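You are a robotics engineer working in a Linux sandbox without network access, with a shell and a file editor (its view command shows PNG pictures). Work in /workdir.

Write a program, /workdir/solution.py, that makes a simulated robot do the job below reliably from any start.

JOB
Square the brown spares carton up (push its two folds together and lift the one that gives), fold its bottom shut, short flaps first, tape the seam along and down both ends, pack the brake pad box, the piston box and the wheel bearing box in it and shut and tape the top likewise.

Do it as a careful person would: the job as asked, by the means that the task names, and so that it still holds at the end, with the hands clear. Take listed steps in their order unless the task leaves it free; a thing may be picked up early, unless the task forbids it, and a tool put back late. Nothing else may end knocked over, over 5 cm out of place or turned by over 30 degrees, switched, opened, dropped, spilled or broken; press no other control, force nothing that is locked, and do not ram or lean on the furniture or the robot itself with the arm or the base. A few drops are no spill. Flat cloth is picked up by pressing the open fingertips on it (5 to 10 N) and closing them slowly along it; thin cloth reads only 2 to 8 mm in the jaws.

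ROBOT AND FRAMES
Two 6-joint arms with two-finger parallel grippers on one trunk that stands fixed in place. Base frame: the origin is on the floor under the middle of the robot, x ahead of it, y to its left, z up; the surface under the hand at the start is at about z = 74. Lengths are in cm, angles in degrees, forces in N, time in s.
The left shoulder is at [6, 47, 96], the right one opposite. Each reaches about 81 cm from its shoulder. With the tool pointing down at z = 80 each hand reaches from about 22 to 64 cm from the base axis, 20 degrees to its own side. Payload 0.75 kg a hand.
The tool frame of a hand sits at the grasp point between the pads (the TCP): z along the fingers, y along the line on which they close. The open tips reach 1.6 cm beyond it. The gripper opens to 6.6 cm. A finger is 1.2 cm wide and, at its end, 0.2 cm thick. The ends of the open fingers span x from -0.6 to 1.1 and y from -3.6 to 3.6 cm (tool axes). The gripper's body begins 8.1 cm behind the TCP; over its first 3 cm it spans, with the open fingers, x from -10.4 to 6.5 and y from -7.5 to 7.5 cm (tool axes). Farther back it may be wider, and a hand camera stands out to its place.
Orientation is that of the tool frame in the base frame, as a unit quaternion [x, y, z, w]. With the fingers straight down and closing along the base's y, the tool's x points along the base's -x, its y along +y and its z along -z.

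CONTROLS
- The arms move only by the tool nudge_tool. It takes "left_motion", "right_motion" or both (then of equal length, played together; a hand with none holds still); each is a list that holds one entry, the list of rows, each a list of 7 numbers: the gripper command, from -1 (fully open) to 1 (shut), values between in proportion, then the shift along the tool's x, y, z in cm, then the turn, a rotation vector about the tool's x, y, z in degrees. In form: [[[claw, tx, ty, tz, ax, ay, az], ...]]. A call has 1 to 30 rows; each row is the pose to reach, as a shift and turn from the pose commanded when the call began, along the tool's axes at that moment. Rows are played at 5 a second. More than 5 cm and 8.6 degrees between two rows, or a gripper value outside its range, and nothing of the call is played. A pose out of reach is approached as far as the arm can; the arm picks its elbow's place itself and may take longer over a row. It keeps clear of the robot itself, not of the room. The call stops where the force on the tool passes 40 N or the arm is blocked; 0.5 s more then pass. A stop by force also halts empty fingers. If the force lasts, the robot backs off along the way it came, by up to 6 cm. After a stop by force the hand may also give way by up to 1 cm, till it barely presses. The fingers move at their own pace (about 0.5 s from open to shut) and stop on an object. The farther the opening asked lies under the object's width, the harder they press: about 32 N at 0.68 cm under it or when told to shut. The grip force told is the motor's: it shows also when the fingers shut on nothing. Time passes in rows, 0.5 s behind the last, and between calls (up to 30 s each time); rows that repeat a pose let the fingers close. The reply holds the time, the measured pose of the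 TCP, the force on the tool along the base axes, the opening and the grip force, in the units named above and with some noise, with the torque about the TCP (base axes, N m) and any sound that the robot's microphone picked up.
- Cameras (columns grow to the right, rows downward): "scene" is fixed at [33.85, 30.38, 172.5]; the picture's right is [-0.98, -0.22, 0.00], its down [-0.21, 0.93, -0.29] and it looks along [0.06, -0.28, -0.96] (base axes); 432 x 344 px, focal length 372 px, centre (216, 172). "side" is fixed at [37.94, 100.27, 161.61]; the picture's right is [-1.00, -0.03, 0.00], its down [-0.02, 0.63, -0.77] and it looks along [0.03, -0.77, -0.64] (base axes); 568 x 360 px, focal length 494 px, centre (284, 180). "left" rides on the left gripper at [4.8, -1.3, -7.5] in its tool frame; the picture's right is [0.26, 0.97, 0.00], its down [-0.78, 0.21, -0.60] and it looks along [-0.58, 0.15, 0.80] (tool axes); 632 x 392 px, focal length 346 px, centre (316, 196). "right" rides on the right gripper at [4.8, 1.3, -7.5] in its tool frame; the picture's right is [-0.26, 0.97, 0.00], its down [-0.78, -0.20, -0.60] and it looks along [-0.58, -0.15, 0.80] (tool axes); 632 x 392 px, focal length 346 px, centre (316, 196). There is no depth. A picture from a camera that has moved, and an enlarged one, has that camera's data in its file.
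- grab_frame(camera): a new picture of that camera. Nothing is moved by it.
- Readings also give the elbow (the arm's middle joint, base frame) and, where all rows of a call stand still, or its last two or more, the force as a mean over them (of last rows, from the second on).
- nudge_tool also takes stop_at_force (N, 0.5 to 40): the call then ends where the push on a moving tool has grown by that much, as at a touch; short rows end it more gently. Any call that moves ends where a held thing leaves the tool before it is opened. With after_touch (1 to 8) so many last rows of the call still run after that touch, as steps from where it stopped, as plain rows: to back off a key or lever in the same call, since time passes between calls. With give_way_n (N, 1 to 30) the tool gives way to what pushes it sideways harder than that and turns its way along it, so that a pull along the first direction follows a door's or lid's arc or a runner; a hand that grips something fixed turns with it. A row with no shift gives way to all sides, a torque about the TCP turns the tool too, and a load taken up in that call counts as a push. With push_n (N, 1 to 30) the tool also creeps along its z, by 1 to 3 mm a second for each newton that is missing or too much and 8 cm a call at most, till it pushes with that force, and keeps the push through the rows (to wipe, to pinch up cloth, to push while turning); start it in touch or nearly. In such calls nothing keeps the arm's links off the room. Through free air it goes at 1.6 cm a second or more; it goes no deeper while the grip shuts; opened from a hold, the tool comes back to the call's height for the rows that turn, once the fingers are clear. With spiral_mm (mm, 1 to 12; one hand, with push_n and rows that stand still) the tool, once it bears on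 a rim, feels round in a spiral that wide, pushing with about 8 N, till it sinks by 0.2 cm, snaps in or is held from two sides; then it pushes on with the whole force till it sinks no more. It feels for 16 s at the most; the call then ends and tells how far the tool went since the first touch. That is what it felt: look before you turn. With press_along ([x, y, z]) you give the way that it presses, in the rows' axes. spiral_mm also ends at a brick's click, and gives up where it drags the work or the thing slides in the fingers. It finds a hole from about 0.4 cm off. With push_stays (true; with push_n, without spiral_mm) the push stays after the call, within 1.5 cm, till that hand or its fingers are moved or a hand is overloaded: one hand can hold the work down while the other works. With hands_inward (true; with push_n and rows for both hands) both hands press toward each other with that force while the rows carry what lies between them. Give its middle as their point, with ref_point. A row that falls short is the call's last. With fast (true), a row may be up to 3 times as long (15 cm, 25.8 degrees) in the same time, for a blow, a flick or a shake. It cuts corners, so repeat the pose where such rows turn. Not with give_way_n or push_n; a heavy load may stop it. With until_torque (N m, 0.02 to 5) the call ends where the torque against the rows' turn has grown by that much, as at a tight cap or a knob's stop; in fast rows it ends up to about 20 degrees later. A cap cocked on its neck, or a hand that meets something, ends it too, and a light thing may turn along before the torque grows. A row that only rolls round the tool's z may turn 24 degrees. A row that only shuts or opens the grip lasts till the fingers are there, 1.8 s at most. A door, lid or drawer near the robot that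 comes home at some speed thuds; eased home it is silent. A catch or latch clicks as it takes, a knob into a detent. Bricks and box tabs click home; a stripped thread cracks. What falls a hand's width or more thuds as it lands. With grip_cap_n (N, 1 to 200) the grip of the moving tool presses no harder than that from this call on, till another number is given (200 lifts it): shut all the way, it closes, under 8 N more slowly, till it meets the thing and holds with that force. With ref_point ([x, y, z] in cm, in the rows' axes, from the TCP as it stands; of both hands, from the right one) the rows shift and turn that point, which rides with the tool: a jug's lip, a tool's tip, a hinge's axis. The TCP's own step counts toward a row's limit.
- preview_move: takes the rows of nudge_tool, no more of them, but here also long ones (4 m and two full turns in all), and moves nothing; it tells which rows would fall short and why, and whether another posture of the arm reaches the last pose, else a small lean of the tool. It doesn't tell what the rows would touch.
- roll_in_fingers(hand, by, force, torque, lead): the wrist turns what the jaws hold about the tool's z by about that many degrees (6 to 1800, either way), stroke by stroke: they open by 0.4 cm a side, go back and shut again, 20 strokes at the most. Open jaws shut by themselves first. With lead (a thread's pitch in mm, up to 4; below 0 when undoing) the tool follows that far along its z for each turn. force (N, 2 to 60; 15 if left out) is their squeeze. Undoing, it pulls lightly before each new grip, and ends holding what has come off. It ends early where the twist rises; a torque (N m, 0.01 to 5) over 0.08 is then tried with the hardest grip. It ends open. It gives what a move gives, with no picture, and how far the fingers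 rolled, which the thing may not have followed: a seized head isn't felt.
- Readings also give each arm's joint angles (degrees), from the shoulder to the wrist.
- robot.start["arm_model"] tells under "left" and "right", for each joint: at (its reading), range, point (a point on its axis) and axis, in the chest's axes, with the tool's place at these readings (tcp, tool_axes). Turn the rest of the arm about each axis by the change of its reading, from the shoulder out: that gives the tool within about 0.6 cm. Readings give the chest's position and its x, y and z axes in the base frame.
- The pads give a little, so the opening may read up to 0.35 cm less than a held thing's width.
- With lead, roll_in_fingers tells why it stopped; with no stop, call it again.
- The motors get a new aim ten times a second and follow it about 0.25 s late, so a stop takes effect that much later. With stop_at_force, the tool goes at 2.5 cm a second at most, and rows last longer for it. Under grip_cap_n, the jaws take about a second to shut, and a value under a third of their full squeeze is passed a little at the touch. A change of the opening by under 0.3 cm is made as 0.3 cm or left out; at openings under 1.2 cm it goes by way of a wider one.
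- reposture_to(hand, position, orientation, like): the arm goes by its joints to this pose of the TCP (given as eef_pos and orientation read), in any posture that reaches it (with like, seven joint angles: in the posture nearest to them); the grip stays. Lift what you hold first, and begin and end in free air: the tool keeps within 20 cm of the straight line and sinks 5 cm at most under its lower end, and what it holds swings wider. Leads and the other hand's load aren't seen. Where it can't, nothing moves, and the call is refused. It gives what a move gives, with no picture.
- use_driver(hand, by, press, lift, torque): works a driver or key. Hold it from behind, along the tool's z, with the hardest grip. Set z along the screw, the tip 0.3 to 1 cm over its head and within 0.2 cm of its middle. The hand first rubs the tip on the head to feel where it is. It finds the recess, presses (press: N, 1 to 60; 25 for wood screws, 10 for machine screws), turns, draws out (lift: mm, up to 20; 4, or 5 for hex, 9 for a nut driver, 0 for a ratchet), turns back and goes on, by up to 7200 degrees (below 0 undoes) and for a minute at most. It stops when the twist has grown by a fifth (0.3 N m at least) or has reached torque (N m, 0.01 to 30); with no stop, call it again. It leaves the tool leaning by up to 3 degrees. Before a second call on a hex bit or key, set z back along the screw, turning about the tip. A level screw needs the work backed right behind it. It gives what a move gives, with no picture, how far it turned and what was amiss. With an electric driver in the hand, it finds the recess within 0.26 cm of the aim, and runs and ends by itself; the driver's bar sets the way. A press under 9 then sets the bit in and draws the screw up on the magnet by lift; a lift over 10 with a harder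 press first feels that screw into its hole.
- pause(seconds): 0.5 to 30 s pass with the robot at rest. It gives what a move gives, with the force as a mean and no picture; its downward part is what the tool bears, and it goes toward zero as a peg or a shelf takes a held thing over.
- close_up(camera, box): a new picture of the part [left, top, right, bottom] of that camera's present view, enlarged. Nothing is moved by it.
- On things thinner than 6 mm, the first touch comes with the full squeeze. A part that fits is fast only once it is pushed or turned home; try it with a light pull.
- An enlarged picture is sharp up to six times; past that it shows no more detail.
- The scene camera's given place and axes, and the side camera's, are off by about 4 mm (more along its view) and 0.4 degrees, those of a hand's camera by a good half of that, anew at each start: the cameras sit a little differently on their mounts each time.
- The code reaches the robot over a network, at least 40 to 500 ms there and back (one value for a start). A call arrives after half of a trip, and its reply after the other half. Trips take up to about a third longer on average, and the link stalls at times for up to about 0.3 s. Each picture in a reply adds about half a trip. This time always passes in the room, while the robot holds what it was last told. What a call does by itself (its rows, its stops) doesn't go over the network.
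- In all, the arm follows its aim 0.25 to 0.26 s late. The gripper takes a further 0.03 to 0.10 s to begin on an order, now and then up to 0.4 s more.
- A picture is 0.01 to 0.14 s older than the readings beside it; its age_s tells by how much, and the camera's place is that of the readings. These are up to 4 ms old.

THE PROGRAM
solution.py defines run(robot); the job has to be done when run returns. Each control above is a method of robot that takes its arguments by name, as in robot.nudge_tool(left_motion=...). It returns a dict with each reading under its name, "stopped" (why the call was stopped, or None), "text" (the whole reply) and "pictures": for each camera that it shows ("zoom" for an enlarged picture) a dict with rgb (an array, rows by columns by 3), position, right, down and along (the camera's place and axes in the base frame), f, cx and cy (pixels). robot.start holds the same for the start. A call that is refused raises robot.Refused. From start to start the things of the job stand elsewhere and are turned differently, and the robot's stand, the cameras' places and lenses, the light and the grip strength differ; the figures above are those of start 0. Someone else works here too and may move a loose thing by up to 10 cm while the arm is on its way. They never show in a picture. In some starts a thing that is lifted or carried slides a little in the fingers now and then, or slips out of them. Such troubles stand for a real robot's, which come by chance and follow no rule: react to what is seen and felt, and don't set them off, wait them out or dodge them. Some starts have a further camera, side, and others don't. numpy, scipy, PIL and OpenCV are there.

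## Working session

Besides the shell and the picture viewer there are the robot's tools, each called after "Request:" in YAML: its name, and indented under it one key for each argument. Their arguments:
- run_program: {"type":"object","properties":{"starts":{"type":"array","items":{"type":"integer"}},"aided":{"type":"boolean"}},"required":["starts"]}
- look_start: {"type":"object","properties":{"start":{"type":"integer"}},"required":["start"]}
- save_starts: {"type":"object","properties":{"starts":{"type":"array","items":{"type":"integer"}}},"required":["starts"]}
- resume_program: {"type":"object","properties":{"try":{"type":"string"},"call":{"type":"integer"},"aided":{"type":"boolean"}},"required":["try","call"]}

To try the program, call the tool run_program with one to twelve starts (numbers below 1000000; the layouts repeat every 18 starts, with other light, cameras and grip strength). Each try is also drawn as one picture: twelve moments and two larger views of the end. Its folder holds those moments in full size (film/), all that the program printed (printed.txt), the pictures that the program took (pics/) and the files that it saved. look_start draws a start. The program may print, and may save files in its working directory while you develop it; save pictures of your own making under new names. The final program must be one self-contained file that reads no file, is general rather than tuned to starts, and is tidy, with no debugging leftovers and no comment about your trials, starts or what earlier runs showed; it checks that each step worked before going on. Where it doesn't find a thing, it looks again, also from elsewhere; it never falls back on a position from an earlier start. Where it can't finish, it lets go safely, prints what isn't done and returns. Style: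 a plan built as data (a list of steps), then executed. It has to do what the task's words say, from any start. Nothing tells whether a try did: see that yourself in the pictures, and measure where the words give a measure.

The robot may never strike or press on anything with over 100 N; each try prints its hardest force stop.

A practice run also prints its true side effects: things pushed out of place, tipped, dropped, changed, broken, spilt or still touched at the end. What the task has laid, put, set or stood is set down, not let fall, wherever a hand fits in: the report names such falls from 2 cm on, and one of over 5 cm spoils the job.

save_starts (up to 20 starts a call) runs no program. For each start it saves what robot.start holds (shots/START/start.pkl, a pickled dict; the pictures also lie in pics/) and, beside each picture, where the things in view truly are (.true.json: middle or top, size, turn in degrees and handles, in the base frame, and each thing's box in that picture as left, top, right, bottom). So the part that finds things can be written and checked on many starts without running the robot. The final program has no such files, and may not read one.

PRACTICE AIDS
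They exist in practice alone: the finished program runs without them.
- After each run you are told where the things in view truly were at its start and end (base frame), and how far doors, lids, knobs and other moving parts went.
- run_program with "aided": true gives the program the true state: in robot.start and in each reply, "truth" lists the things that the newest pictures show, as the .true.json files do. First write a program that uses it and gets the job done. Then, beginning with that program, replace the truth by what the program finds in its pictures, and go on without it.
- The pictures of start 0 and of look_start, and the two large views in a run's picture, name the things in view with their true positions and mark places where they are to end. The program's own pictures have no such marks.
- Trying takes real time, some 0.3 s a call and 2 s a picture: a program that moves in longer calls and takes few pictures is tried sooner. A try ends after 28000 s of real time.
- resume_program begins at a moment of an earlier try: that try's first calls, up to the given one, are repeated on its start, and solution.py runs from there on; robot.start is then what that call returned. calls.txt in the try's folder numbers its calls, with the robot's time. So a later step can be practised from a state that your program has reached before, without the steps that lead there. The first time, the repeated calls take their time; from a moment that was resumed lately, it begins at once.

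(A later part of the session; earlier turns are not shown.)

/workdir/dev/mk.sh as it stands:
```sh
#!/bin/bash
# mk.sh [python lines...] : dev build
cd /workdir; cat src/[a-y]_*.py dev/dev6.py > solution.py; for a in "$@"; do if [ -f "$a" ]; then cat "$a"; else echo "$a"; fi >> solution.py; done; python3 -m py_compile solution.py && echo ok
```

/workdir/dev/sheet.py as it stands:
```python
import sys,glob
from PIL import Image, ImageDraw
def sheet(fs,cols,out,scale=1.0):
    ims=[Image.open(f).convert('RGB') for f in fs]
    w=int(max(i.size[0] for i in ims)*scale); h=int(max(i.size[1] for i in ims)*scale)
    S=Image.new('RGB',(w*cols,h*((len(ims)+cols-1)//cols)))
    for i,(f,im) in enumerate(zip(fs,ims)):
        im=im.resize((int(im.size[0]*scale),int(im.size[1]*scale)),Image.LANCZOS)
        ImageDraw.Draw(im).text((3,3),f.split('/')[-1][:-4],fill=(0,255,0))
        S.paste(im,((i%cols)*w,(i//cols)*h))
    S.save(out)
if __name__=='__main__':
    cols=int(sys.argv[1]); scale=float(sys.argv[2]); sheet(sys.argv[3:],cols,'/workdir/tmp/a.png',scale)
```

```bash
cd /workdir && cat src/h_find.py src/g_things.py src/f_look.py src/e_fit.py
```

```text
# --------------------------------------------------------------------------- finding things
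# Places on the table to look at, in two rounds.
SURVEY = ([('right', 44, -52), ('left', 42, -2), ('left', 50, 16), ('left', 42, 34), ('right', 42, -16)],
          [('right', 56, -32), ('right', 34, -64), ('left', 32, 14), ('left', 56, 36), ('right', 54, 0)])
GRID = np.stack([*np.mgrid[10:80, -70:75], np.full((70, 145), LEVEL)], axis=-1)


class Watcher(Looker):
    """Finds the things of the job by fitting their shapes to pictures of the hand cameras."""

    def __init__(self, robot):
        super().__init__(robot)
        things = [Thing(CARTON, ['card'], carton_forms(), range(-160, -10, 20)),
                  Thing(GUN, ['red', 'tape'], gun_forms(), range(-180, 180, 20)),
                  *[Thing(name, [colour], box_forms(size), range(0, 180, 30)) for name, (colour, size) in BOXES.items()]]
        self.things = {thing.name: thing for thing in things}
        self.carton, self.gun = things[:2]
        self.bare = np.zeros(GRID.shape[:2], bool)

    def put(self, thing, spot, form=None):
        thing.spot, thing.form = spot, form or thing.form
        self.blocks[thing.name] = blocks_round(spot, thing.shape)

    def scores(self, thing, views):
        """How each pixel speaks for the thing; those of the other things do not speak."""
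        others = [hull for name in self.things if name != thing.name for hull in hulls_of(self.blocks.get(name, []), 0.3)]
        return [likeness(view, thing.colours, thing.name in BOXES) * (1 - cover(view, others)) for view in views]

    def match(self, thing, views, forms):
        """Tries the forms where the thing was, and then wherever its colour shows. Tells whether one fits."""
        scores = self.scores(thing, views)

        def shape(form, x, y, direction):
            return spot_at(x, y, direction, LEVEL).holds(thing.forms[form])

        def guesses():
            if thing.spot:
                yield *thing.spot.middle[:2], heading(thing.spot.along)
            middle = LEVEL + np.vstack(thing.forms[forms[0]])[:, 2].mean()
            yield from sorted(((*view.on_level(patch[None], middle)[0, :2], direction) for view, score in zip(views, scores)
                               for patch in patches(score) for direction in thing.directions),
                              key=lambda guess: -merit(views, scores, shape(forms[0], *guess)))[:4]

        for guess in guesses():
            fits = {form: Fit(views, scores, partial(shape, form), guess, (1, 1, 4)) for form in forms}
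            form = max(fits, key=lambda form: fits[form].best)
            if self.convinces(thing, form, fits):
                self.put(thing, spot_at(*fits[form].values, LEVEL), form)
                thing.fresh = True
                return True
        return False

    def convinces(self, thing, form, fits):
        return fits[form].misfit < 0.12 and fits[form].firmness((0.6, 0.6, 4)) > 10

    def survey(self, things=None):
        """Looks the table over till the things are found."""
        missing, views = list(things or self.things.values()), []
        for places in SURVEY:
            for hand, x, y in places:
                if not self.arms[hand].hold and not self.arms[hand].force.any():
                    views += self.views_over(hand, vec(x, y, LEVEL))
            missing = [thing for thing in missing if not self.match(thing, views, self.forms_of(thing))]
            self.map_table(views)
            if not missing:
                self.blocks.pop('unknown', None)
                return views
        raise Trouble(f'the {missing[0].name} was not found')

    def forms_of(self, thing):
        """The forms that a thing may have by now, the expected one first."""
        if thing is self.carton and thing.spot is None:
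            return [thing.form]
        return sorted((form for form in thing.forms if thing is not self.carton or form.stance == thing.form.stance),
                      key=lambda form: form != thing.form)

    def locate(self, thing):
        """Looks at a thing from above, and elsewhere if it is not there. Returns the views."""
        hands = HANDS if thing is self.carton else ['left' if thing.spot.middle[1] > 0 else 'right']
        for swing, height in ((0, 40), (-35, 46)):
            target = thing.spot.at(*np.vstack(thing.shape).mean(0))
            views = [view for hand in hands for view in self.views_over(hand, target, height, 15, swing * SIDES[hand])]
            if views and self.match(thing, views, self.forms_of(thing)):
                return views
        return self.survey([thing])

    def see(self, thing):
        if not thing.fresh:
            self.locate(thing)

    def confirm(self, thing, *hands):
        """Checks, from where the hands stand, that a thing has not been moved."""
        views, play = [self.snap(hand) for hand in hands], cv2.getStructuringElement(cv2.MORPH_ELLIPSE, (35, 35))
        thing.fresh, wrong, seen = False, 0, 0
        for view, score in zip(views, self.scores(thing, views)):
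            inside = cover(view, thing.spot.holds(thing.shape))
            wrong += (score[cv2.erode(inside, play) > 0] < -0.5).sum() + (score[cv2.dilate(inside, play) == 0] > 0.5).sum()
            seen += (np.abs(score[inside > 0]) > 0.5).sum()
        self.judge(thing, wrong, seen)

    def judge(self, thing, wrong, seen):
        if wrong > 0.05 * seen + 100:
            raise Trouble(f'the {thing.name} is not where it was seen')

    def see_hold(self, hand):
        """Finds how the held thing sits now: it may have slid and swung between the pads."""
        arm, view = self.arms[hand], self.snap(hand)
        hold, (p, R) = arm.hold, view.tool
        if self.width(hand) < 1:
            raise Trouble(f'the {hold.thing.name} has slipped from the fingers')
        fit = Fit([view], self.scores(hold.thing, [view]),
                  lambda *values: [p + hold.moved(*values).points(hull) @ R.T for hull in hold.thing.shape], (0, 0, 0), (0.3, 0.3, 3))
        self.last_fit = fit
        if fit.misfit > 0.2:
            raise Trouble(f'the {hold.thing.name} could not be made out in the fingers')
        arm.hold = hold.moved(*fit.values)
        return fit.values

    def map_table(self, views):
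        """Notes where the table top shows, or has a thing of the job on it."""
        for view in views:
            _, strength, light = view.tints
            plain = (strength < 0.06) & (light > 0.8) & (view.hidden == 0) & (view.backdrop == 0)
            plain = np.uint8(plain) | cover(view, [hull for name in self.things for hull in hulls_of(self.blocks.get(name, []), 1)])
            self.bare |= cv2.remap(plain, np.float32(view.pixels(GRID)), None, cv2.INTER_NEAREST) > 0

    def table_round(self, points):
        """How far the table is known to reach beyond all of these points."""
        patch = cv2.connectedComponents(cv2.morphologyEx(np.uint8(self.bare), cv2.MORPH_CLOSE, np.ones((3, 3))))[1]
        table = np.pad(np.uint8(patch == np.bincount(patch[patch > 0]).argmax()), 1)
        cells = np.clip(np.rint(points - GRID[0, 0])[:, :2].astype(int) + 1, 0, np.array(table.shape) - 1)
        return cv2.distanceTransform(table, cv2.DIST_L2, 5)[tuple(cells.T)].min()

# --------------------------------------------------------------------------- the things of the job
CARTON, GUN, BRAKE, PISTON, BEARING = 'carton', 'tape gun', 'brake pad box', 'piston box', 'wheel bearing box'
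BOXES = {BRAKE: ('red', (9, 5, 3)), PISTON: ('blue', (7.5, 5.4, 5.2)), BEARING: ('yellow', (8, 4.6, 2.8))}
LYING, BOTTOM_UP, UPRIGHT = 'lying', 'bottom up', 'upright'
MIDDLES = {BOTTOM_UP: 12.55, UPRIGHT: 5.35}         # height of the middle of the standing carton's walls
FLAPS = {'open': (0, 0, 0), 'shorts in': (65, 0, 0), 'front in': (84, 28, 0), 'folded': (84, 28, 28), 'shut': (90, 90, 90)}
FLAT = 2                                            # the angle between the walls of the flat carton
GUN_MASS, GUN_MIDDLE, ROLLER = 0.4, vec(11, 1.5, 2.9), vec(23.75, -3.55, 2.9)

Form = namedtuple('Form', 'stance state')           # of the carton; the state is the walls' angle, or that of the upper flaps


def carton_shape(wall=90, upper=FLAPS['open'], lower=FLAPS['open']):
    """Walls and flaps of the standing carton, about its middle. Flap angles: short flaps, front flap, back flap."""
    slant = 7.5 * vec(cos(wall), sin(wall), 0)
    folds = [-10.5 * X - slant, 10.5 * X - slant, 10.5 * X + slant, -10.5 * X + slant]
    panels = []
    for k, (which, half) in enumerate(((1, 5.05), (0, 4.7), (2, 5.05), (0, 4.7))):
        start, end = folds[k], folds[(k + 1) % 4]
        along = unit(end - start)
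        out = cross(along, Z)
        panels.append([fold + up * half * Z + face * out for fold in (start, end) for up in (-1, 1) for face in (0, 0.35)])
        for up, angle in ((1, upper[which]), (-1, lower[which])):
            flap, normal = up * Z * cos(angle) - out * sin(angle), up * Z * sin(angle) + out * cos(angle)
            panels.append([edge + 0.17 * out + up * half * Z + reach * flap + face * normal
                           for edge in (start + 0.1 * along, end - 0.1 * along) for reach in (0, 7.5) for face in (-0.17, 0.17)])
    return np.array(panels)


def carton_forms():
    forms = {Form(LYING, wall): carton_shape(wall)[..., [0, 2, 1]] + (0.35 + 7.5 * sin(wall)) * Z
             for wall in (FLAT, 12, 22, 32, 44, 56, 68, 80, 90)}
    for state, angles in FLAPS.items():
        forms[Form(BOTTOM_UP, state)] = carton_shape(upper=angles) + MIDDLES[BOTTOM_UP] * Z
        forms[Form(UPRIGHT, state)] = carton_shape(upper=angles, lower=FLAPS['shut']) + MIDDLES[UPRIGHT] * Z
    return forms


def box_forms(size):
    """A box on its bottom, its side or its end, by its length, width and height."""
    length, width, height = size
    sizes = [size, (width, height, length)] + [(length, height, width)] * (width - height > 0.5)
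    return {size: [(CORNERS + Z) * size / 2] for size in sizes}


def gun_forms():
    """Handle, roll and running tape of the gun on its side. Its axes run from the handle to the roller, and to the roll's side."""
    ring = [(13 + 5 * cos(a), 2.95 + 5 * sin(a)) for a in range(0, 360, 15)]
    prisms = [vec(*[(u, v, w) for u, v in outline for w in (0.5, 5.3)]) for outline in (ring, [(16.6, 6.4), (23, -4.2)])]
    return {LYING: [CORNERS * (6, 1, 1.6) + 2.9 * Z, *prisms]}


def balls_in(name, form):
    """Balls that fill a thing that can be held, in its own axes."""
    if name in BOXES:
        length, width, height = form
        return vec(*[(u * length, 0, height / 2, math.hypot(width, height) / 2) for u in (-0.3, 0, 0.3)])
    return vec(*[(u, 0, 2.9, 1.9) for u in (-4.5, -1.5, 1.5, 4.5)], (8, 0, 1.4, 2.6), (17, -1, 1.4, 2.6), (20, -2, 1.4, 2.2),
               *[(13 + 2.6 * cos(a), 2.95 + 2.6 * sin(a), 2.9, 3.2) for a in range(0, 360, 60)],
               *[(23, -3, w, 1.7) for w in (1.3, 2.9, 4.5)])


class Thing:
    """Something of the job: its colours, the shapes of its forms, and how it was last seen."""

    def __init__(self, name, colours, forms, directions):
        self.name, self.colours, self.forms, self.directions = name, colours, forms, directions
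        self.spot, self.form = None, next(iter(forms))
        self.fresh = False                  # whether it was left alone since it was seen

    @property
    def shape(self):
        return self.forms[self.form]


class Hold(namedtuple('Hold', 'thing origin axes')):
    """How a thing sits in the fingers: its own origin and axes in the tool's."""

    def points(self, own):
        return self.origin + own @ self.axes.T

    def moved(self, x, z, swing):
        return Hold(self.thing, vec(x, 0, z) + about_y(swing) @ self.origin, about_y(swing) @ self.axes)

    @property
    def pivot(self):
        """The angle by which the thing hangs from the fingers."""
        return heading((-self.axes[0, 0], self.axes[2, 0]))

    @cached_property
    def balls(self):
        own = balls_in(self.thing.name, self.thing.form)
        return np.c_[self.points(own[:, :3]), own[:, 3]]


def blocks_round(spot, hulls):
    return [Block(spot.at(*(hull.max(0) + hull.min(0)) / 2), spot.axes, np.ptp(hull, axis=0) / 2) for hull in hulls]

# --------------------------------------------------------------------------- looking
LEVEL = 74.0                                # the table top
FINGER_HULL = vec(*[(x, y, 1.8) for x in (-0.1, 1.2) for y in (-0.1, 0.4)], *[(x, y, -4.6) for x in (-2.9, 2.9) for y in (0.4, 2.8)])
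# Camera places, for the left hand, and turns about the line of sight from which the arms are calibrated.
SIGHTINGS = ([(26, 14, 112, 0), (36, 26, 104, 35), (36, 12, 122, -30)],
             [(20, 12, 97, 100), (42, 14, 110, -110), (24, 32, 120, 150), (28, 20, 104, -150)],
             [(30, 10, 104, -70), (22, 24, 108, 70), (40, 22, 118, 130), (28, 12, 120, -140)])


def board_through(points, dice):
    """The block round the leaning board on which most of the points lie."""
    points, best = points[(points[:, 2] > LEVEL + 2) & (np.linalg.norm(points - (60, 0, LEVEL), axis=1) < 70)], []
    for a, b, c in points[dice.integers(len(points), size=(400, 3))]:
        normal = cross(b - a, c - a)
        if 0.2 < abs(normal[2]) / (np.linalg.norm(normal) + 1e-9) < 0.8:
            best = max(best, points[np.abs((points - a) @ unit(normal)) < 0.5], key=len)
    if len(best) < 40:
        raise Trouble('the leaflet was not seen')
    best = best[np.linalg.norm(best - np.median(best, axis=0), axis=1) < 25]
    axes = frame(np.linalg.svd(best - best.mean(0), full_matrices=False)[2][2], y=Z)
    low, high = (best @ axes).min(0), (best @ axes).max(0)
    return Block(axes @ (low + high) / 2, axes, (high - low) / 2 * (1, 1, 0) + (3, 3, 0.4))


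class Looker(Mover):
    """Takes pictures with the hand cameras, and calibrates the arms by them."""

    def __init__(self, robot):
        super().__init__(robot)
        self.lens = {hand: View(arm, robot.start['pictures'][hand]).on_hand for hand, arm in self.arms.items()}
        self.blocks['unknown'] = [Block(vec(50, 0, 77), np.eye(3), vec(32, 90, 6))]
        self.blocks['leaflet'] = [Block(vec(78, 0, 88), turn(Y, 25), vec(16, 90, 20))]

    def snap(self, hand):
        """A picture, with masks for what the robot hides and for what lies behind the work."""
        view = View(self.arms[hand], self.robot.grab_frame(camera=hand)['pictures'][hand])
        p, R = view.tool
        finger = FINGER_HULL + self.width(hand) / 2 * Y
        other = self.arms[OTHER[hand]]
        balls = [(middle, radius) for middle, radius in zip(*balls_of(other, other.joints, other.claw))
                 if (middle - view.place) @ view.axes[:, 2] > radius]
        view.hidden = cover(view, [p + finger * (1, side, 1) @ R.T for side in (1, -1)]
                            + [middle + CORNERS * (radius, radius, 0) @ view.axes.T for middle, radius in balls])
        rows, columns = np.indices(view.hidden.shape)
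        ground = view.on_level(np.c_[columns.ravel(), rows.ravel()], LEVEL).reshape(*rows.shape, 3)
        view.backdrop = cover(view, hulls_of(self.blocks['leaflet'])) | (np.abs(ground[..., :2] - (45, 0)) > (35, 85)).any(-1)
        return view

    def viewpoint(self, hand, place, target, spin=0):
        """The camera at that place, with the target in the part of the picture that the fingers leave free."""
        sight = unit(target - place)
        down = turn(sight, spin) @ (unit((target - self.arms[hand].shoulder) * (1, 1, 0)) + Z)
        at, axes = self.lens[hand]
        return Way(place, frame(sight, y=down) @ (axes @ turn(X, 12)).T, OPEN, at=at)

    def views_from(self, hand, viewpoints):
        """A picture from the first of the viewpoints that the hand can get to, as a list of one or none."""
        for way in viewpoints:
            with suppress(NoRoom):
                goal = self.posture_for(hand, [way], room=10)
                if self.gauge(hand, claw=OPEN)(goal) > 2.5:
                    self.travel(hand, goal, OPEN)
                    self.glide(hand, goal)
                    return [self.snap(hand)]
        return []

    def views_over(self, hand, target, height=42, back=13, swing=0):
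        """A picture from above the target, from the side of the hand's shoulder."""
        toward = about_z(swing) @ unit((self.arms[hand].shoulder - target) * (1, 1, 0))
        return self.views_from(hand, (self.viewpoint(hand, target + (back + more) * toward + (height - less) * Z, target, spin)
                                      for more, less in ((0, 0), (6, 2), (12, 4), (20, 6), (-6, 0), (28, 8))
                                      for spin in (0, 50, -50, 180)))

    def calibrate(self):
        """Finds the errors of both arms' readings from many pictures of the leaflet, and where that stands."""
        for hand, arm in self.arms.items():
            for lift in (4, 8, 2):
                with suppress(self.robot.Refused):
                    self.swing(hand, arm.aim - vec(0, lift, 0, 0, 0, 0))
                    break
        target, views = vec(70, -10, 86), []
        for sightings in SIGHTINGS:
            for hand, side in SIDES.items():
                for x, y, z, spin in sightings:
                    views += self.views_from(hand, (self.viewpoint(hand, vec(x - out, (y + out) * side, z), target, spin + more)
                                                    for out in (0, 4, 8) for more in (0, 25, -25)))
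            bundle = Bundle(views)
            commanded = [arm.aim - arm.offset for arm in self.arms.values()]
            miss = bundle.adjust(list(self.arms.values()))
            for arm, q in zip(self.arms.values(), commanded):
                arm.aim = q + arm.offset
            target = np.median(bundle.points, axis=0)
            useful = [view.arm.name for view, count in zip(views, np.bincount(bundle.view)) if count > 60]
            if miss < 0.15 and min(map(useful.count, HANDS)) >= 6:
                self.blocks['leaflet'] = [board_through(bundle.points, self.dice)]
                return
        raise Trouble('the arms could not be calibrated')

# --------------------------------------------------------------------------- fitting shapes to pictures
# Hue, its tolerance, and the least strength of colour with which a pixel counts.
COLOURS = {'card': (3, 11, 0.07), 'tape': (1, 10, 0.27), 'red': (-26, 13, 0.06), 'yellow': (21, 8, 0.1), 'blue': (186, 22, 0.07)}


def cover(view, hulls):
    """The pixels that the convex hulls cover."""
    mask = np.zeros(view.rgb.shape[:2], np.uint8)
    for hull in hulls:
        points = np.clip(view.pixels(hull), -2000, 2000)
        cv2.fillConvexPoly(mask, cv2.convexHull(np.int32(np.round(16 * points))), 1, shift=4)
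    return mask


def likeness(view, colours, solid=False):
    """For each pixel from 1, has one of the colours, over 0, cannot tell, to -1, has not."""
    hue, strength, light = view.tints
    score = np.full(hue.shape, -1, np.float32)
    for colour in colours:
        middle, spread, least = COLOURS[colour]
        fits = np.abs(wrap(hue - middle)) < spread + 0.3 / (strength + 0.01)
        level = np.maximum(least, 0.45 * cv2.dilate(np.float32(strength * fits * (light > 0.2)), np.ones((5, 5))))
        score = np.maximum(score, np.where(fits, np.clip((strength / level - 1) * 2.5, -1, 1), -1))
    score *= np.clip((light - 0.1) / 0.1, 0, 1) * (1 - view.hidden)
    score[(score > 0) & (view.backdrop > 0)] = 0
    if solid:
        joined = cv2.morphologyEx(np.uint8(score > 0.5), cv2.MORPH_OPEN, np.ones((2, 2)))
        for outline in cv2.findContours(cv2.dilate(joined, np.ones((3, 3))), cv2.RETR_EXTERNAL, cv2.CHAIN_APPROX_SIMPLE)[0]:
            inside = cv2.fillConvexPoly(np.zeros_like(joined), cv2.convexHull(outline), 1)
            score[cv2.erode(inside, np.ones((5, 5))) > 0] = 1
    return np.float32(score)


def patches(score):
    """The middles of the largest patches of a colour."""
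    _, _, stats, middles = cv2.connectedComponentsWithStats(np.uint8(score > 0.5))
    return [middles[k] for k in 1 + np.argsort(-stats[1:, cv2.CC_STAT_AREA])[:3] if stats[k, cv2.CC_STAT_AREA] > 200]


def merit(views, scores, hulls):
    return sum(cv2.sumElems(cv2.copyTo(score, cover(view, hulls)))[0] for view, score in zip(views, scores))


class Fit:
    """The values with which a shape covers its colour best in the views."""

    def __init__(self, views, scores, shape, guess, steps):
        self.views, self.scores, self.shape, self.steps = views, scores, shape, vec(*steps)
        self.values = vec(*guess)
        for size in (4, 1, 0.3):
            simplex = self.values + size * np.vstack([0 * self.steps, np.diag(self.steps)])
            self.values = minimize(lambda values: -self.merit(values), self.values, method='Nelder-Mead',
                                   options={'initial_simplex': simplex, 'xatol': 0.1 * size, 'fatol': 1e9, 'maxfev': 250}).x
        self.best = self.merit(self.values)

    def merit(self, values):
        return merit(self.views, self.scores, self.shape(*values))

    @cached_property
    def misfit(self):
        """The share of the pixels near the outline that speak against it."""
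        wrong = told = 1.0
        for view, score in zip(self.views, self.scores):
            inside = cover(view, self.shape(*self.values))
            near, far = (cv2.morphologyEx(inside, cv2.MORPH_GRADIENT, np.ones((n, n))) > 0 for n in (5, 17))
            agreed = (score * (2.0 * inside - 1))[far & ~near]
            wrong, told = wrong - agreed[agreed < 0].sum(), told + np.abs(agreed).sum()
        return wrong / told

    def firmness(self, changes):
        """The least number of pixels that speak against changing any one value by that much."""
        return min(self.best - self.merit(self.values + way * change) for change in np.diag(changes) for way in (-1, 1))
```

```bash
cd /workdir && cat src/a_geom.py src/b_arm.py src/c_room.py; dev/mk.sh; cat dev/last.sh dev/calls.py dev/sub.py
```

```text
import math
from collections import namedtuple
from contextlib import suppress
from functools import cached_property, partial

import cv2
import numpy as np
from scipy.optimize import minimize
from scipy.sparse import coo_matrix
from scipy.sparse.csgraph import connected_components, dijkstra
from scipy.spatial.transform import Rotation

# --------------------------------------------------------------------------- geometry
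X, Y, Z = np.eye(3)


class Trouble(Exception):
    """A step could not be done."""


class NoRoom(Trouble):
    """A planned move is out of reach or blocked; nothing has moved."""


def vec(*values):
    return np.array(values, float)


def unit(v):
    return np.asarray(v, float) / np.linalg.norm(v)


def cross(a, b):
    return np.array([a[1] * b[2] - a[2] * b[1], a[2] * b[0] - a[0] * b[2], a[0] * b[1] - a[1] * b[0]])


def sin(degrees):
    return math.sin(math.radians(degrees))


def cos(degrees):
    return math.cos(math.radians(degrees))


def heading(v):
    return math.degrees(math.atan2(v[1], v[0]))


def wrap(degrees, period=360):
    return (degrees + period / 2) % period - period / 2


def turn(axis, degrees):
    return cv2.Rodrigues(unit(axis) * math.radians(degrees))[0]


def turn_by(vector):
    """Rotation matrix of a rotation vector in degrees."""
    return cv2.Rodrigues(np.radians(np.asarray(vector, float)))[0]


def turn_of(R):
    """Rotation vector, in degrees, of a rotation matrix."""
    return np.degrees(Rotation.from_matrix(R).as_rotvec())


def about_y(degrees):
    c, s = cos(degrees), sin(degrees)
    return np.array([[c, 0, s], [0, 1, 0], [-s, 0, c]])


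def about_z(degrees):
    c, s = cos(degrees), sin(degrees)
    return np.array([[c, -s, 0], [s, c, 0], [0, 0, 1]])


def frame(z, x=None, y=None):
    """Axes with the given z, and with x or y as near as can be to the given one."""
    z = unit(z)
    if x is None:
        x = cross(y, z)
    x = unit(x - z * (x @ z))
    return np.column_stack([x, cross(z, x), z])


def leaning(toward, degrees):
    """Tool axes: fingers down, their tips ahead by that angle, the hand camera behind them."""
    toward = unit(toward)
    return frame(toward * sin(degrees) - Z * cos(degrees), x=-toward * cos(degrees) - Z * sin(degrees))


class Spot(namedtuple('Spot', 'middle along')):
    """A place with a level direction."""

    @property
    def across(self):
        return cross(Z, self.along)

    @property
    def axes(self):
        return np.column_stack([self.along, self.across, Z])

    def at(self, along=0, across=0, up=0):
        return self.middle + self.axes @ (along, across, up)

    def holds(self, hulls):
        return [self.middle + hull @ self.axes.T for hull in hulls]

    def raised(self, up):
        return Spot(self.at(up=up), self.along)

    def toward(self, other, share):
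        return Spot(self.middle + share * (other.middle - self.middle),
                    about_z(share * wrap(heading(other.along) - heading(self.along))) @ self.along)

    def near(self, other, distance, degrees):
        return (np.linalg.norm((self.middle - other.middle)[:2]) < distance
                and abs(wrap(heading(self.along) - heading(other.along))) < degrees)


def spot_at(x, y, direction, z):
    return Spot(vec(x, y, z), vec(cos(direction), sin(direction), 0))

# --------------------------------------------------------------------------- arms
HANDS = ('left', 'right')
SIDES = {'left': 1, 'right': -1}
OTHER = {'left': 'right', 'right': 'left'}
OPEN, SHUT = -1.0, 1.0
TIP = vec(0.5, 0, 1.7)                      # middle of the shut fingertips, in tool axes
LIMITS = vec((-175, 175), (-104, 70), (20, 178), (-175, 175), (-105, 126), (-175, 175))
UPPER_ARM, FOREARM, WRIST = vec(6, 0, 30), 30.0, 20.0
SAG = vec(0, 0.16, 0.145, 0.7, 0.2, 0)      # degrees that each joint gives per N m of the arm's weight
GIVE = vec(0.9, 0.38, 0.29, 0.72, 0.45, 3)  # degrees that each joint gives per N m from outside
STICK = vec(0.16, 0.22, 0.43, 0.16, 0.22, 0.08)
STICK_PER_LOAD = vec(0, 0.085, 0, 0, 0, 0)

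# A waypoint: the point `at` of the tool goes to p, with the tool's axes R, pressing there with `force`.
Way = namedtuple('Way', 'p R claw force at', defaults=(None, None, None, None))


class Arm:
    """Kinematics of one arm, and the commands that bring its soft joints to a true pose."""

    def __init__(self, name, shoulder):
        self.name, self.shoulder = name, shoulder
        self.side = SIDES[name]
        self.offset = np.zeros(6)           # true joint angles less the readings
        self.shift = np.zeros(3)            # true place of the shoulder less the given one
        self.mount = np.zeros(6)            # the hand camera's error on its mount: turn and shift
        self.lean = np.zeros(6)             # the side from which each joint's friction was taken up
        self.trim = np.zeros(6)
        self.force = np.zeros(3)
        self.at = np.zeros(3)
        self.hold = None                    # what is held, and how
        self.load = None                    # the mass that the hand bears, and its middle in tool axes
        self.claw = OPEN
        self.read = self.aim = self.sent = None

    def links(self, q):
        """Joint axes, points on them, the TCP and the tool's axes."""
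        s = -self.side
        waist = about_z(s * q[0])
        shoulder = self.shoulder + self.shift
        elbow = shoulder + waist @ about_y(q[1]) @ UPPER_ARM
        fore = waist @ about_y(q[1] + q[2])
        wrist = elbow + FOREARM * fore[:, 2]
        rolled = fore @ about_z(s * q[3])
        R = rolled @ about_y(q[4]) @ about_z(s * q[5])
        axes = np.array([s * Z, waist[:, 1], waist[:, 1], s * fore[:, 2], rolled[:, 1], s * R[:, 2]])
        points = np.array([shoulder, shoulder, elbow, wrist, wrist, wrist])
        return axes, points, wrist + WRIST * R[:, 2], R

    def pose_of(self, q):
        return self.links(q)[2:]

    def postures(self, p, R):
        """The joint angles that reach a pose, whatever their limits."""
        s = -self.side
        w = p - WRIST * R[:, 2] - self.shoulder - self.shift
        a, d = np.linalg.norm(UPPER_ARM), np.linalg.norm(w)
        if not 5 < d < a + FOREARM - 0.01:
            return []
        crank = math.degrees(math.atan2(UPPER_ARM[0], UPPER_ARM[2]))
        bend = math.degrees(math.acos((d * d - a * a - FOREARM ** 2) / (2 * a * FOREARM)))
        rise = math.degrees(math.atan2(math.hypot(w[0], w[1]), w[2])
                            - math.acos((d * d + a * a - FOREARM ** 2) / (2 * a * d)))
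        M = (about_z(heading(w)) @ about_y(rise + bend)).T @ R
        pitch = math.degrees(math.acos(min(1.0, max(-1.0, M[2, 2]))))
        return [vec(s * heading(w), rise - crank, bend + crank, s * heading(k * M[:, 2]), k * pitch,
                    s * heading((-k * M[2, 0], k * M[2, 1]))) for k in (1, -1)]

    def nearest(self, p, R, q):
        options = [q + wrap(other - q) for other in self.postures(p, R)]
        return min(options, key=lambda other: np.abs(other - q).sum()) if options else None

    def room(self, q):
        """Degrees left before the nearest joint limit."""
        q = q - self.offset
        return min(np.min(q - LIMITS[:, 0]), np.min(LIMITS[:, 1] - q))

    @property
    def joints(self):
        return self.read + self.offset

    @property
    def pose(self):
        return self.pose_of(self.joints)

    def point(self, at):
        p, R = self.pose
        return p + R @ at

    def command_for(self, q, lean, force, at):
        """The pose to command so that the arm comes to rest at the true joint angles q."""
        axes, points, p, R = self.links(q)

        def torques(place, push):
            return np.einsum('ij,ij->i', axes, np.cross(place - points, push)) / 100

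        elbow, wrist = points[2], points[3]
        weight = np.zeros(6)
        for joints, mass, middle in ((2, 0.8, 0.3 * self.shoulder + 0.7 * elbow), (3, 0.73, 0.4 * elbow + 0.6 * wrist),
                                     (5, 0.12, wrist + 4 * R[:, 2]), (6, 0.6, wrist + R @ vec(-1, 0, 9.5))):
            weight[:joints] += torques(middle, -9.81 * mass * Z)[:joints]
        outside = torques(p + R @ at, -force)
        if self.load:
            outside += torques(p + R @ self.load[1], -9.81 * self.load[0] * Z)
        stick = STICK + STICK_PER_LOAD * np.abs(weight + outside)
        p, R = self.pose_of(q - self.offset - SAG * weight - GIVE * outside + lean * stick + self.trim)
        return p - self.shift, R


class Rig:
    """Both arms: turns waypoints into calls and keeps the books on what was commanded."""

    def __init__(self, robot):
        self.robot, self.heard = robot, ''
        self.arms = {hand: Arm(hand, vec(6, 47 * side, 96)) for hand, side in SIDES.items()}
        self.take(robot.start)
        for arm in self.arms.values():
            self.resync(arm)

    def take(self, reply):
        self.reply = reply
        self.heard += str(reply.get('heard') or '')
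        for hand, arm in self.arms.items():
            angles = reply[hand + '_joint angles']
            rough = vec(*angles[:2], *angles[3:])
            p, R = self.read_pose(hand)
            exact = arm.nearest(p + arm.shift, R, rough)
            arm.read = exact if exact is not None and np.abs(exact - rough).max() < 0.6 else rough
        return reply

    def read_pose(self, hand):
        return vec(*self.reply[hand + '_eef_pos']), Rotation.from_quat(self.reply[hand + '_orientation']).as_matrix()

    def resync(self, arm):
        arm.sent, arm.aim = self.read_pose(arm.name), arm.joints
        arm.trim, arm.lean, arm.force = np.zeros(6), np.zeros(6), np.zeros(3)

    def width(self, hand):
        return self.reply[hand + '_gripper_width']

    def rows_through(self, paths, speed, spin, begin=None):
        """For each hand the rows (joints, claw, force, at) through its waypoints; the hands keep in step."""
        rows = {hand: [] for hand in paths}
        now = {hand: (arm.aim if begin is None else begin, arm.claw, arm.force, arm.at)
               for hand, arm in self.arms.items() if hand in paths}
        for leg in range(max(map(len, paths.values()))):
            legs, count = {}, 1
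            for hand, ways in paths.items():
                way = ways[leg] if leg < len(ways) else Way(None, force=now[hand][2], at=now[hand][3])
                at = np.zeros(3) if way.at is None else way.at
                p, R = self.arms[hand].pose_of(now[hand][0])
                start = p + R @ at
                shift = np.zeros(3) if way.p is None else way.p - start
                twist = np.zeros(3) if way.R is None else turn_of(way.R @ R.T)
                travel = np.linalg.norm(shift) + np.linalg.norm(at) * math.radians(np.linalg.norm(twist))
                count = max(count, math.ceil(travel / speed), math.ceil(np.linalg.norm(twist) / spin))
                legs[hand] = way, at, start, R, shift, twist
            for hand, (way, at, start, R, shift, twist) in legs.items():
                arm, (q, claw, force, _) = self.arms[hand], now[hand]
                claw = claw if way.claw is None else way.claw
                goal = np.zeros(3) if way.force is None else way.force
                for k in np.arange(1, count + 1) / count:
                    axes = turn_by(k * twist) @ R
                    q = arm.nearest(start + k * shift - axes @ at, axes, q)
                    if q is None or arm.room(q) < 1.5:
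                        raise NoRoom(f'the {hand} arm cannot reach {np.round(start + k * shift)}')
                    rows[hand].append((q, claw, force + k * (goal - force), at))
                now[hand] = rows[hand][-1]
        return rows

    def move(self, paths, speed=3.0, spin=6.0, hold=0, **options):
        """Moves the hands through their waypoints, in cm and degrees a row."""
        rows = self.rows_through(paths, speed, spin)
        self.play({hand: steps + steps[-1:] * hold for hand, steps in rows.items()}, **options)

    def glide(self, hand, goals, step=4.0):
        """Turns the joints evenly from goal to goal, which is safe where the wrist passes through straight."""
        arm, rows = self.arms[hand], []
        q = arm.aim
        for goal in np.atleast_2d(goals):
            count = max(1, math.ceil(np.abs(goal - q).max() / step))
            rows += [(q + k / count * (goal - q), arm.claw, np.zeros(3), np.zeros(3)) for k in range(1, count + 1)]
            q = goal
        self.play({hand: rows})

    def play(self, rows, **options):
        poses = {}
        for hand, steps in rows.items():
            arm, poses[hand] = self.arms[hand], []
            for q, claw, force, at in steps:
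                arm.lean = np.clip(arm.lean + (q - arm.aim) / 0.08, -1, 1)
                arm.aim, arm.claw, arm.force, arm.at = q, claw, force, at
                poses[hand].append((*arm.command_for(q, arm.lean, force, at), claw))
        self.send(poses, **options)

    def send(self, poses, **options):
        """Sends commanded poses, split where a step would be too long for one row."""
        steps, last = [], {hand: self.arms[hand].sent for hand in poses}
        for row in zip(*poses.values()):
            goal = dict(zip(poses, row))
            twist = {hand: turn_of(goal[hand][1] @ last[hand][1].T) for hand in goal}
            count = math.ceil(max(max(np.linalg.norm(goal[hand][0] - last[hand][0]) / 4.8,
                                      np.linalg.norm(twist[hand]) / 8.3, 0.1) for hand in goal))
            for k in np.arange(1, count + 1) / count:
                steps.append({hand: (last[hand][0] + k * (p - last[hand][0]), turn_by(k * twist[hand]) @ last[hand][1], claw)
                              for hand, (p, _, claw) in goal.items()})
            last = goal
        for first in range(0, len(steps), 30):
            batch, motion = steps[first:first + 30], {}
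            for hand in poses:
                p0, R0 = self.arms[hand].sent
                motion[hand + '_motion'] = [[[float(v) for v in (claw, *R0.T @ (p - p0), *turn_of(R0.T @ R))]
                                             for p, R, claw in (step[hand] for step in batch)]]
                self.arms[hand].sent = batch[-1][hand][:2]
            reply = self.take(self.robot.nudge_tool(**motion, **options))
            if reply['stopped'] or 'out of reach' in reply['text']:
                for hand in HANDS if reply['stopped'] else poses:
                    self.resync(self.arms[hand])
                raise Trouble(f"a move ended early: {reply['stopped'] or 'out of reach'}")

    def settle(self, *hands, within=0.15, tries=3):
        """Trims the commands of hands in free air until they stand where they were sent."""
        for _ in range(tries):
            rows = {}
            for hand in hands:
                arm = self.arms[hand]
                p, R = arm.pose_of(arm.aim)
                if np.linalg.norm(p + R @ arm.at - arm.point(arm.at)) > within:
                    miss = arm.aim - arm.joints
                    onward = miss * arm.lean > 0
                    arm.trim = arm.trim + np.where(onward, 0.8, 0.5) * miss
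                    arm.lean = np.where(np.abs(miss) > 0.1, np.sign(miss), arm.lean)
                    rows[hand] = [(arm.aim, arm.claw, arm.force, arm.at)]
            if not rows:
                return
            self.play(rows)

    def swing(self, hand, q):
        """Takes an arm by its joints to the true joint angles q."""
        arm = self.arms[hand]
        arm.trim, arm.force, arm.at = np.zeros(6), np.zeros(3), np.zeros(3)
        arm.lean = np.clip((q - arm.aim) / 0.08, -1, 1)
        p, R = arm.command_for(q, arm.lean, arm.force, arm.at)
        like = [float(v) for v in (*q[:2], 0, *q[2:])]
        reply = self.take(self.robot.reposture_to(hand=hand, position=p.tolist(), like=like,
                                                  orientation=Rotation.from_matrix(R).as_quat().tolist()))
        arm.sent, arm.aim = (p, R), q
        if reply['stopped'] or np.abs(arm.joints - q).max() > 8:
            self.resync(arm)
            raise Trouble(f'the {hand} arm did not reach its posture')


# --------------------------------------------------------------------------- keeping clear
Block = namedtuple('Block', 'middle axes half')
CORNERS = vec(*[(x, y, z) for x in (-1, 1) for y in (-1, 1) for z in (-1, 1)])
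HAND_BALLS = vec(*[(0, y, -8.4, 2.3) for y in (-5.6, -2.8, 0, 2.8, 5.6)], (5, -1.5, -8, 1.8), (5, 1.5, -8, 1.8),
                 (-8.8, 0, -11.2, 3.2), (-5.5, 0, -11.5, 3), (0, 0, -12, 3.5), (0, 0, -16, 3.5), (0, 0, -20, 3.7))
FINGER_BALLS = vec((0.5, 0.1, 1.2, 0.55), (0.3, 0.4, -0.3, 1.0), (0.1, 0.9, -2.2, 1.6), (0, 1.3, -4.8, 2.4))
JOINT_COST = vec(1, 1, 0.8, 0.4, 0.5, 0.3)


def hulls_of(blocks, more=0):
    return [middle + CORNERS * (half + more) @ axes.T for middle, axes, half in blocks]


def claw_for(gap):
    return 1 - gap / 3.3


def balls_of(arm, q, claw):
    """Middles and radii of balls that cover the hand, what it holds and the forearm."""
    _, points, p, R = arm.links(q)
    finger = FINGER_BALLS + (0, 1.65 * (1 - claw), 0, 0)
    balls = np.vstack([finger, finger * (1, -1, 1, 1), HAND_BALLS, *([arm.hold.balls] if arm.hold else [])])
    fore = points[2] + np.linspace(0, 0.85, 6)[:, None] * (points[3] - points[2])
    return np.vstack([p + balls[:, :3] @ R.T, fore]), np.r_[balls[:, 3], [3.6] * 6]


def between(these, those):
    """The gap between two sets of balls."""
    return (np.linalg.norm(these[0][:, None] - those[0], axis=2) - these[1][:, None] - those[1]).min()


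class Mover(Rig):
    """Moves the arms round the things in the room."""

    def __init__(self, robot):
        super().__init__(robot)
        self.blocks = {'table': [Block(vec(50, 0, 44), np.eye(3), vec(80, 150, 30))],
                       'platform': [Block(vec(-3, 0, 63), np.eye(3), vec(22, 90, 20.5))]}
        self.dice = np.random.default_rng(0)

    def gauge(self, hand, skip=(), claw=None):
        """A function that tells how far an arm, at given joint angles, is from everything else."""
        arm, other = self.arms[hand], self.arms[OTHER[hand]]
        middle, axes, half = map(np.array, zip(*[block for name, blocks in self.blocks.items() if name not in skip
                                                 for block in blocks]))
        others = balls_of(other, other.aim, other.claw)

        def clearance(q):
            points, radii = balls_of(arm, q, arm.claw if claw is None else claw)
            out = np.abs((points - middle[:, None]) @ axes) - half[:, None]
            gap = (np.linalg.norm(np.maximum(out, 0), axis=2) + np.minimum(out.max(2), 0) - radii).min()
            return gap if other.name in skip else min(gap, between((points, radii), others) - 1)
        return clearance

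    def route(self, hand, goal, margin=2.0):
        """Joint angles to pass on a free way to the goal."""
        arm, clearance = self.arms[hand], self.gauge(hand)
        ends = [(q, clearance(q)) for q in (arm.aim, goal)]

        def free(q):
            need = min(margin, *(gap - 0.15 + 0.08 * np.abs((q - end) * JOINT_COST).max() for end, gap in ends))
            return clearance(q) > need

        def free_between(a, b):
            count = math.ceil(np.abs((b - a) * JOINT_COST).max() / 1.2) + 1
            return all(free(a + k / count * (b - a)) for k in self.dice.permutation(count))

        nodes = [arm.aim, goal]
        for q in (arm.aim, goal):
            p, R = arm.pose_of(q)
            for back, up in ((0, 5), (0, 12), (0, 22), (5, 0), (5, 10)):
                near = arm.nearest(p - back * R[:, 2] + up * Z, R, q)
                if near is not None and arm.room(near) > 3 and free(near):
                    nodes.append(near)
        blocked, known = set(), set()
        for spread in (15, 25, 35, 50):
            for share in self.dice.random(60):
                q = arm.aim + share * (goal - arm.aim) + spread * self.dice.normal(size=6) - vec(0, 15, 0, 0, 0, 0)
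                if arm.room(q) > 5 and arm.links(q)[1][3, 0] > 14 and free(q):
                    nodes.append(q)
            cost = 8 + np.linalg.norm((np.array(nodes)[:, None] - nodes) * JOINT_COST, axis=2)
            while True:
                for a, b in blocked:
                    cost[a, b] = cost[b, a] = 0
                before, path = dijkstra(cost, indices=0, return_predecessors=True)[1], [1]
                while path[-1] > 0:
                    path.append(before[path[-1]])
                if path[-1] < 0:
                    break
                for a, b in zip(path, path[1:]):
                    if (a, b) not in known:
                        (known if free_between(nodes[a], nodes[b]) else blocked).add((a, b))
                    if (a, b) in blocked:
                        break
                else:
                    return [nodes[k] for k in path[-2::-1]]
        raise NoRoom(f'no free way for the {hand} arm')

    def travel(self, hand, goal, claw=None):
        """Takes an arm through free air to the given joint angles."""
        arm = self.arms[hand]
        arm.claw = arm.claw if claw is None else claw
        for _ in range(3):
            self.glide(hand, self.route(hand, goal), 3.0 if arm.hold else 5.0)
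            if np.abs(arm.joints - goal).max() < 8:
                return
            self.resync(arm)
        raise Trouble(f'the {hand} arm did not reach its posture')

    def posture_for(self, hand, ways, skip=(), room=0):
        """The joint angles at the first waypoint from which the arm gets best through all of them."""
        arm, first, options = self.arms[hand], ways[0], []
        clearance = self.gauge(hand, (*skip, *HANDS), first.claw)
        for q in arm.postures(first.p - (0 if first.at is None else first.R @ first.at), first.R):
            try:
                path = np.array([q] + [row[0] for row in self.rows_through({hand: ways}, 2, 6, q)[hand]])
            except NoRoom:
                continue
            left, jump = min(map(arm.room, path)), np.abs(np.diff(path, axis=0)).max()
            if left > room and jump < 25 and min(map(clearance, path)) > -0.5:
                options.append((np.abs((q - arm.aim) * JOINT_COST).sum() + 30 * (max(0, 12 - left) + max(0, jump - 12)), q))
        if not options:
            raise NoRoom(f'the {hand} arm has no room at {np.round(first.p)}')
        return min(options, key=lambda option: option[0])[1]

    def get_ready(self, paths, *skip):
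        """Takes each hand to its first waypoint, in a posture that suits the rest."""
        goals = {hand: self.posture_for(hand, ways, skip) for hand, ways in paths.items()}
        self.make_way(*next(iter(goals.items())))
        for hand, ways in paths.items():
            self.travel(hand, goals[hand], ways[0].claw)
        self.settle(*paths)

    def make_way(self, hand, goal):
        """Draws the other hand back if it is idle and near the given joint angles of this one."""
        arm, other = self.arms[hand], self.arms[OTHER[hand]]
        if not other.force.any() and between(balls_of(arm, goal, OPEN), balls_of(other, other.aim, other.claw)) < 8:
            self.stand_back(other.name)

    def stand_back(self, hand):
        self.travel(hand, self.posture_for(hand, [Way(vec(32, 30 * SIDES[hand], 104), leaning(X, 15))]))
ok
#!/bin/bash
# last.sh cols scale glob : log + sheet of newest run
cd /workdir; rm -f tmp/a.png; R=$(ls -d runs/* | sort -t/ -k2 -n | tail -1); cut -c1-220 $R/log.txt; [ -n "$3" ] && ls $R/$3 >/dev/null 2>&1 && python3 dev/sheet.py $1 $2 $R/$3; true
import sys,re
R='/workdir/runs/'+sys.argv[1]; C=[(int(l.split()[0]),float(l.split()[1])) for l in open(R+'/calls.txt') if l[0].isdigit()]
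for l in open(R+'/log.txt'):
    m=re.match(r'== (\d+) \[([\d.]+)\] (.*)',l)
    if m: t=float(m[2]); print(m[1],m[3][:14],'call',[n for n,c in C if abs(c-t)<0.06][:1],end='; ')
print()
def sub(path, a, b, n=1):
    import glob
    path=glob.glob('/workdir/src/'+path+'*.py')[0] if '/' not in path else path
    s=open(path).read(); assert a in s, (path,a); open(path,'w').write(s.replace(a,b) if n==0 else s.replace(a,b,n))
```

Request:
run_program:
  starts: [0]
  aided: true

```text
start 0: the program ran to its end; ended at 291 s after 136 calls; force stops 0; side effects: none; picture: runs/086_start0/film.png
truly, at the start (base frame, cm): brown spares carton middle [44.7, -6.8, 74.2], turned -95.0 degrees; brake pad box middle [35.7, 30.8, 75.5], turned -66.0 degrees; brown spares carton inside top [40.2, -6.5, 81.8], turned -95.0 degrees; piston box middle [56.8, 17.9, 76.6], turned -100.0 degrees; wheel bearing box middle [49.8, 30.1, 75.4], turned -20.0 degrees; brown spares carton left bottom flap middle [36.5, -3.1, 74.8], turned to 0.0 degrees (shut 90.0, open 0.0); brown spares carton front bottom flap middle [35.8, -6.1, 74.2], turned to 0.0 degrees (shut 90.0, open 0.0); brown spares carton left wall middle [44.9, -3.8, 74.8], turned to 2.0 degrees (shut 90.0, open 0.0); brown spares carton back bottom flap middle [34.5, -21.0, 75.1], turned to 0.0 degrees (shut 90.0, open 0.0); brown spares carton back wall middle [43.3, -21.8, 75.1], turned to 178.0 degrees (shut 90.0, open 0.0); brown spares carton left top flap middle [53.4, -4.6, 74.8], turned to 0.0 degrees (shut 90.0, open 0.0); brown spares carton front top flap middle [53.5, -7.6, 74.2], turned to 0.0 degrees (shut 90.0, open 0.0); brown spares carton back top flap middle [52.2, -22.6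, 75.1], turned to 0.0 degrees (shut 90.0, open 0.0); leaflet middle [71.5, -12.5, 87.3], turned -109.0 degrees
truly, at the end (base frame, cm): brown spares carton middle [43.3, -4.1, 74.2], turned -93.0 degrees; brake pad box middle [34.6, 31.7, 75.5], turned -120.0 degrees; brown spares carton inside top [38.9, -3.9, 81.8], turned -93.0 degrees; piston box middle [56.8, 17.9, 76.6], turned -100.0 degrees; wheel bearing box middle [49.8, 30.1, 75.4], turned -20.0 degrees; brown spares carton left wall middle [43.5, -1.1, 74.8], turned to 2.0 degrees (shut 90.0, open 0.0); red tape gun middle [44.4, -43.5, 76.9], turned 0.0 degrees; brown spares carton right wall middle [42.2, -22.1, 74.4], turned to 2.0 degrees (shut 90.0, open 0.0); brown spares carton left top flap middle [52.0, -1.6, 74.8], turned to 0.0 degrees (shut 90.0, open 0.0); brown spares carton right bottom flap middle [33.8, -21.6, 74.4], turned to -0.0 degrees (shut 90.0, open 0.0); brown spares carton left bottom flap middle [35.0, -0.6, 74.8], turned to 0.0 degrees (shut 90.0, open 0.0); brown spares carton back wall middle [42.4, -19.1, 75.1], turned to 178.0 degrees (shut 90.0, open 0.0); brown spares carton right top flap middle [50.7, -22.6, 74.4], turned to -0.0 degrees (shut 90.0, open 0.0); brown spares carton back bottom flap middle [33.5, -18.6, 75.1], turned to 0.0 degrees (shut 90.0, open 0.0); brown spares carton front top flap middle [52.2, -4.7, 74.2], turned to 0.0 degrees (shut 90.0, open 0.0); brown spares carton front bottom flap middle [34.4, -3.6, 74.2], turned to 0.0 degrees (shut 90.0, open 0.0)
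truly, parts that move: brown spares carton left bottom flap turns from 90 (shut) to 0 (open) degrees: 0 at the start, 0 to 0 on the way, 0 at the end; brown spares carton front bottom flap turns from 90 (shut) to 0 (open) degrees: 0 at the start, 0 to 0 on the way, 0 at the end; brown spares carton left wall turns from 90 (shut) to 0 (open) degrees: 2 at the start, 2 to 2 on the way, 2 at the end; brown spares carton back bottom flap turns from 90 (shut) to 0 (open) degrees: 0 at the start, 0 to 0 on the way, 0 at the end; brown spares carton back wall turns from 90 (shut) to 0 (open) degrees: 178 at the start, 178 to 178 on the way, 178 at the end; brown spares carton left top flap turns from 90 (shut) to 0 (open) degrees: 0 at the start, 0 to 0 on the way, 0 at the end; brown spares carton front top flap turns from 90 (shut) to 0 (open) degrees: 0 at the start, 0 to 0 on the way, 0 at the end; brown spares carton back top flap turns from 90 (shut) to 0 (open) degrees: 0 at the start, 0 to 0 on the way, 0 at the end
reached step 2 of 13
```

```bash
cd /workdir && dev/last.sh 4 0.5 'v0[2-9]*.jpg'
```

```text
== 0 [0.0] calibrate the arms
== 1 [96.6] find the things
  [132] v19 ok carton 2 (43.6 -13.9 -94.3) err(-0.38 0.38 0.68) mis 0.001 firm 2538
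  [132] v19 ok tape g  (35.0 -44.9 -0.3) err(-0.02 0.31 -0.26) mis 0.050 firm 911
  [132] v19 ok brake   (34.9 31.2 113.7) err(-0.81 0.41 -0.30) mis 0.000 firm 203
  [132] v19 ok piston  (56.2 18.4 79.3) err(-0.56 0.50 -0.68) mis 0.002 firm 140
  [132] v19 ok wheel   (49.2 30.7 160.5) err(-0.59 0.55 0.48) mis 0.002 firm 188
== 2 [131.7] square the carton up
  [143] v20 confirm brake  0/22208 err(-0.81 0.41 -0.30)
  [154] v21 hold brake  (0.0 0.2 -0.5) mis 0.029 w 4.91 err(-0.0 0.8 0.2)
  [169] v22 ok brake   (33.8 32.1 61.1) err(-0.80 0.44 1.12) mis 0.000 firm 59
  [173] v23 confirm carton 12/84436 err(-0.38 0.38 0.68)
  [192] v25 ok carton 2 (42.5 -11.2 -93.4) err(-0.35 0.45 -0.42) mis 0.007 firm 1419 next 12 -3964 W(2) b(0 0 0 0) t(0 nan 0 0)
  [205] v27 confirm carton 2708/29136 err(-0.35 0.45 -0.42)
Trouble at "square the carton up": the carton is not where it was seen
  [219] v29 ok carton 2 (42.5 -11.2 -93.4) err(-0.35 0.41 -0.41) mis 0.006 firm 1289 next 12 -3876 W(2) b(0 0 0 0) t(0 0 0 0)
  [232] v31 confirm carton 2705/29825 err(-0.35 0.41 -0.41)
Trouble at "square the carton up": the carton is not where it was seen
  [247] v33 ok carton 2 (42.5 -11.2 -93.4) err(-0.31 0.42 -0.45) mis 0.005 firm 1287 next 12 -4472 W(2) b(0 0 0 0) t(0 0 0 0)
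  [261] v35 confirm carton 2553/29859 err(-0.31 0.42 -0.45)
Trouble at "square the carton up": the carton is not where it was seen
  [276] v37 ok carton 2 (42.5 -11.2 -93.5) err(-0.33 0.40 -0.45) mis 0.005 firm 1159 next 12 -4348 W(2) b(0 0 0 0) t(0 0 0 0)
  [289] v39 confirm carton 2631/30372 err(-0.33 0.40 -0.45)
Trouble at "square the carton up": the carton is not where it was seen
GAVE UP
real 260 clock 291.3
```

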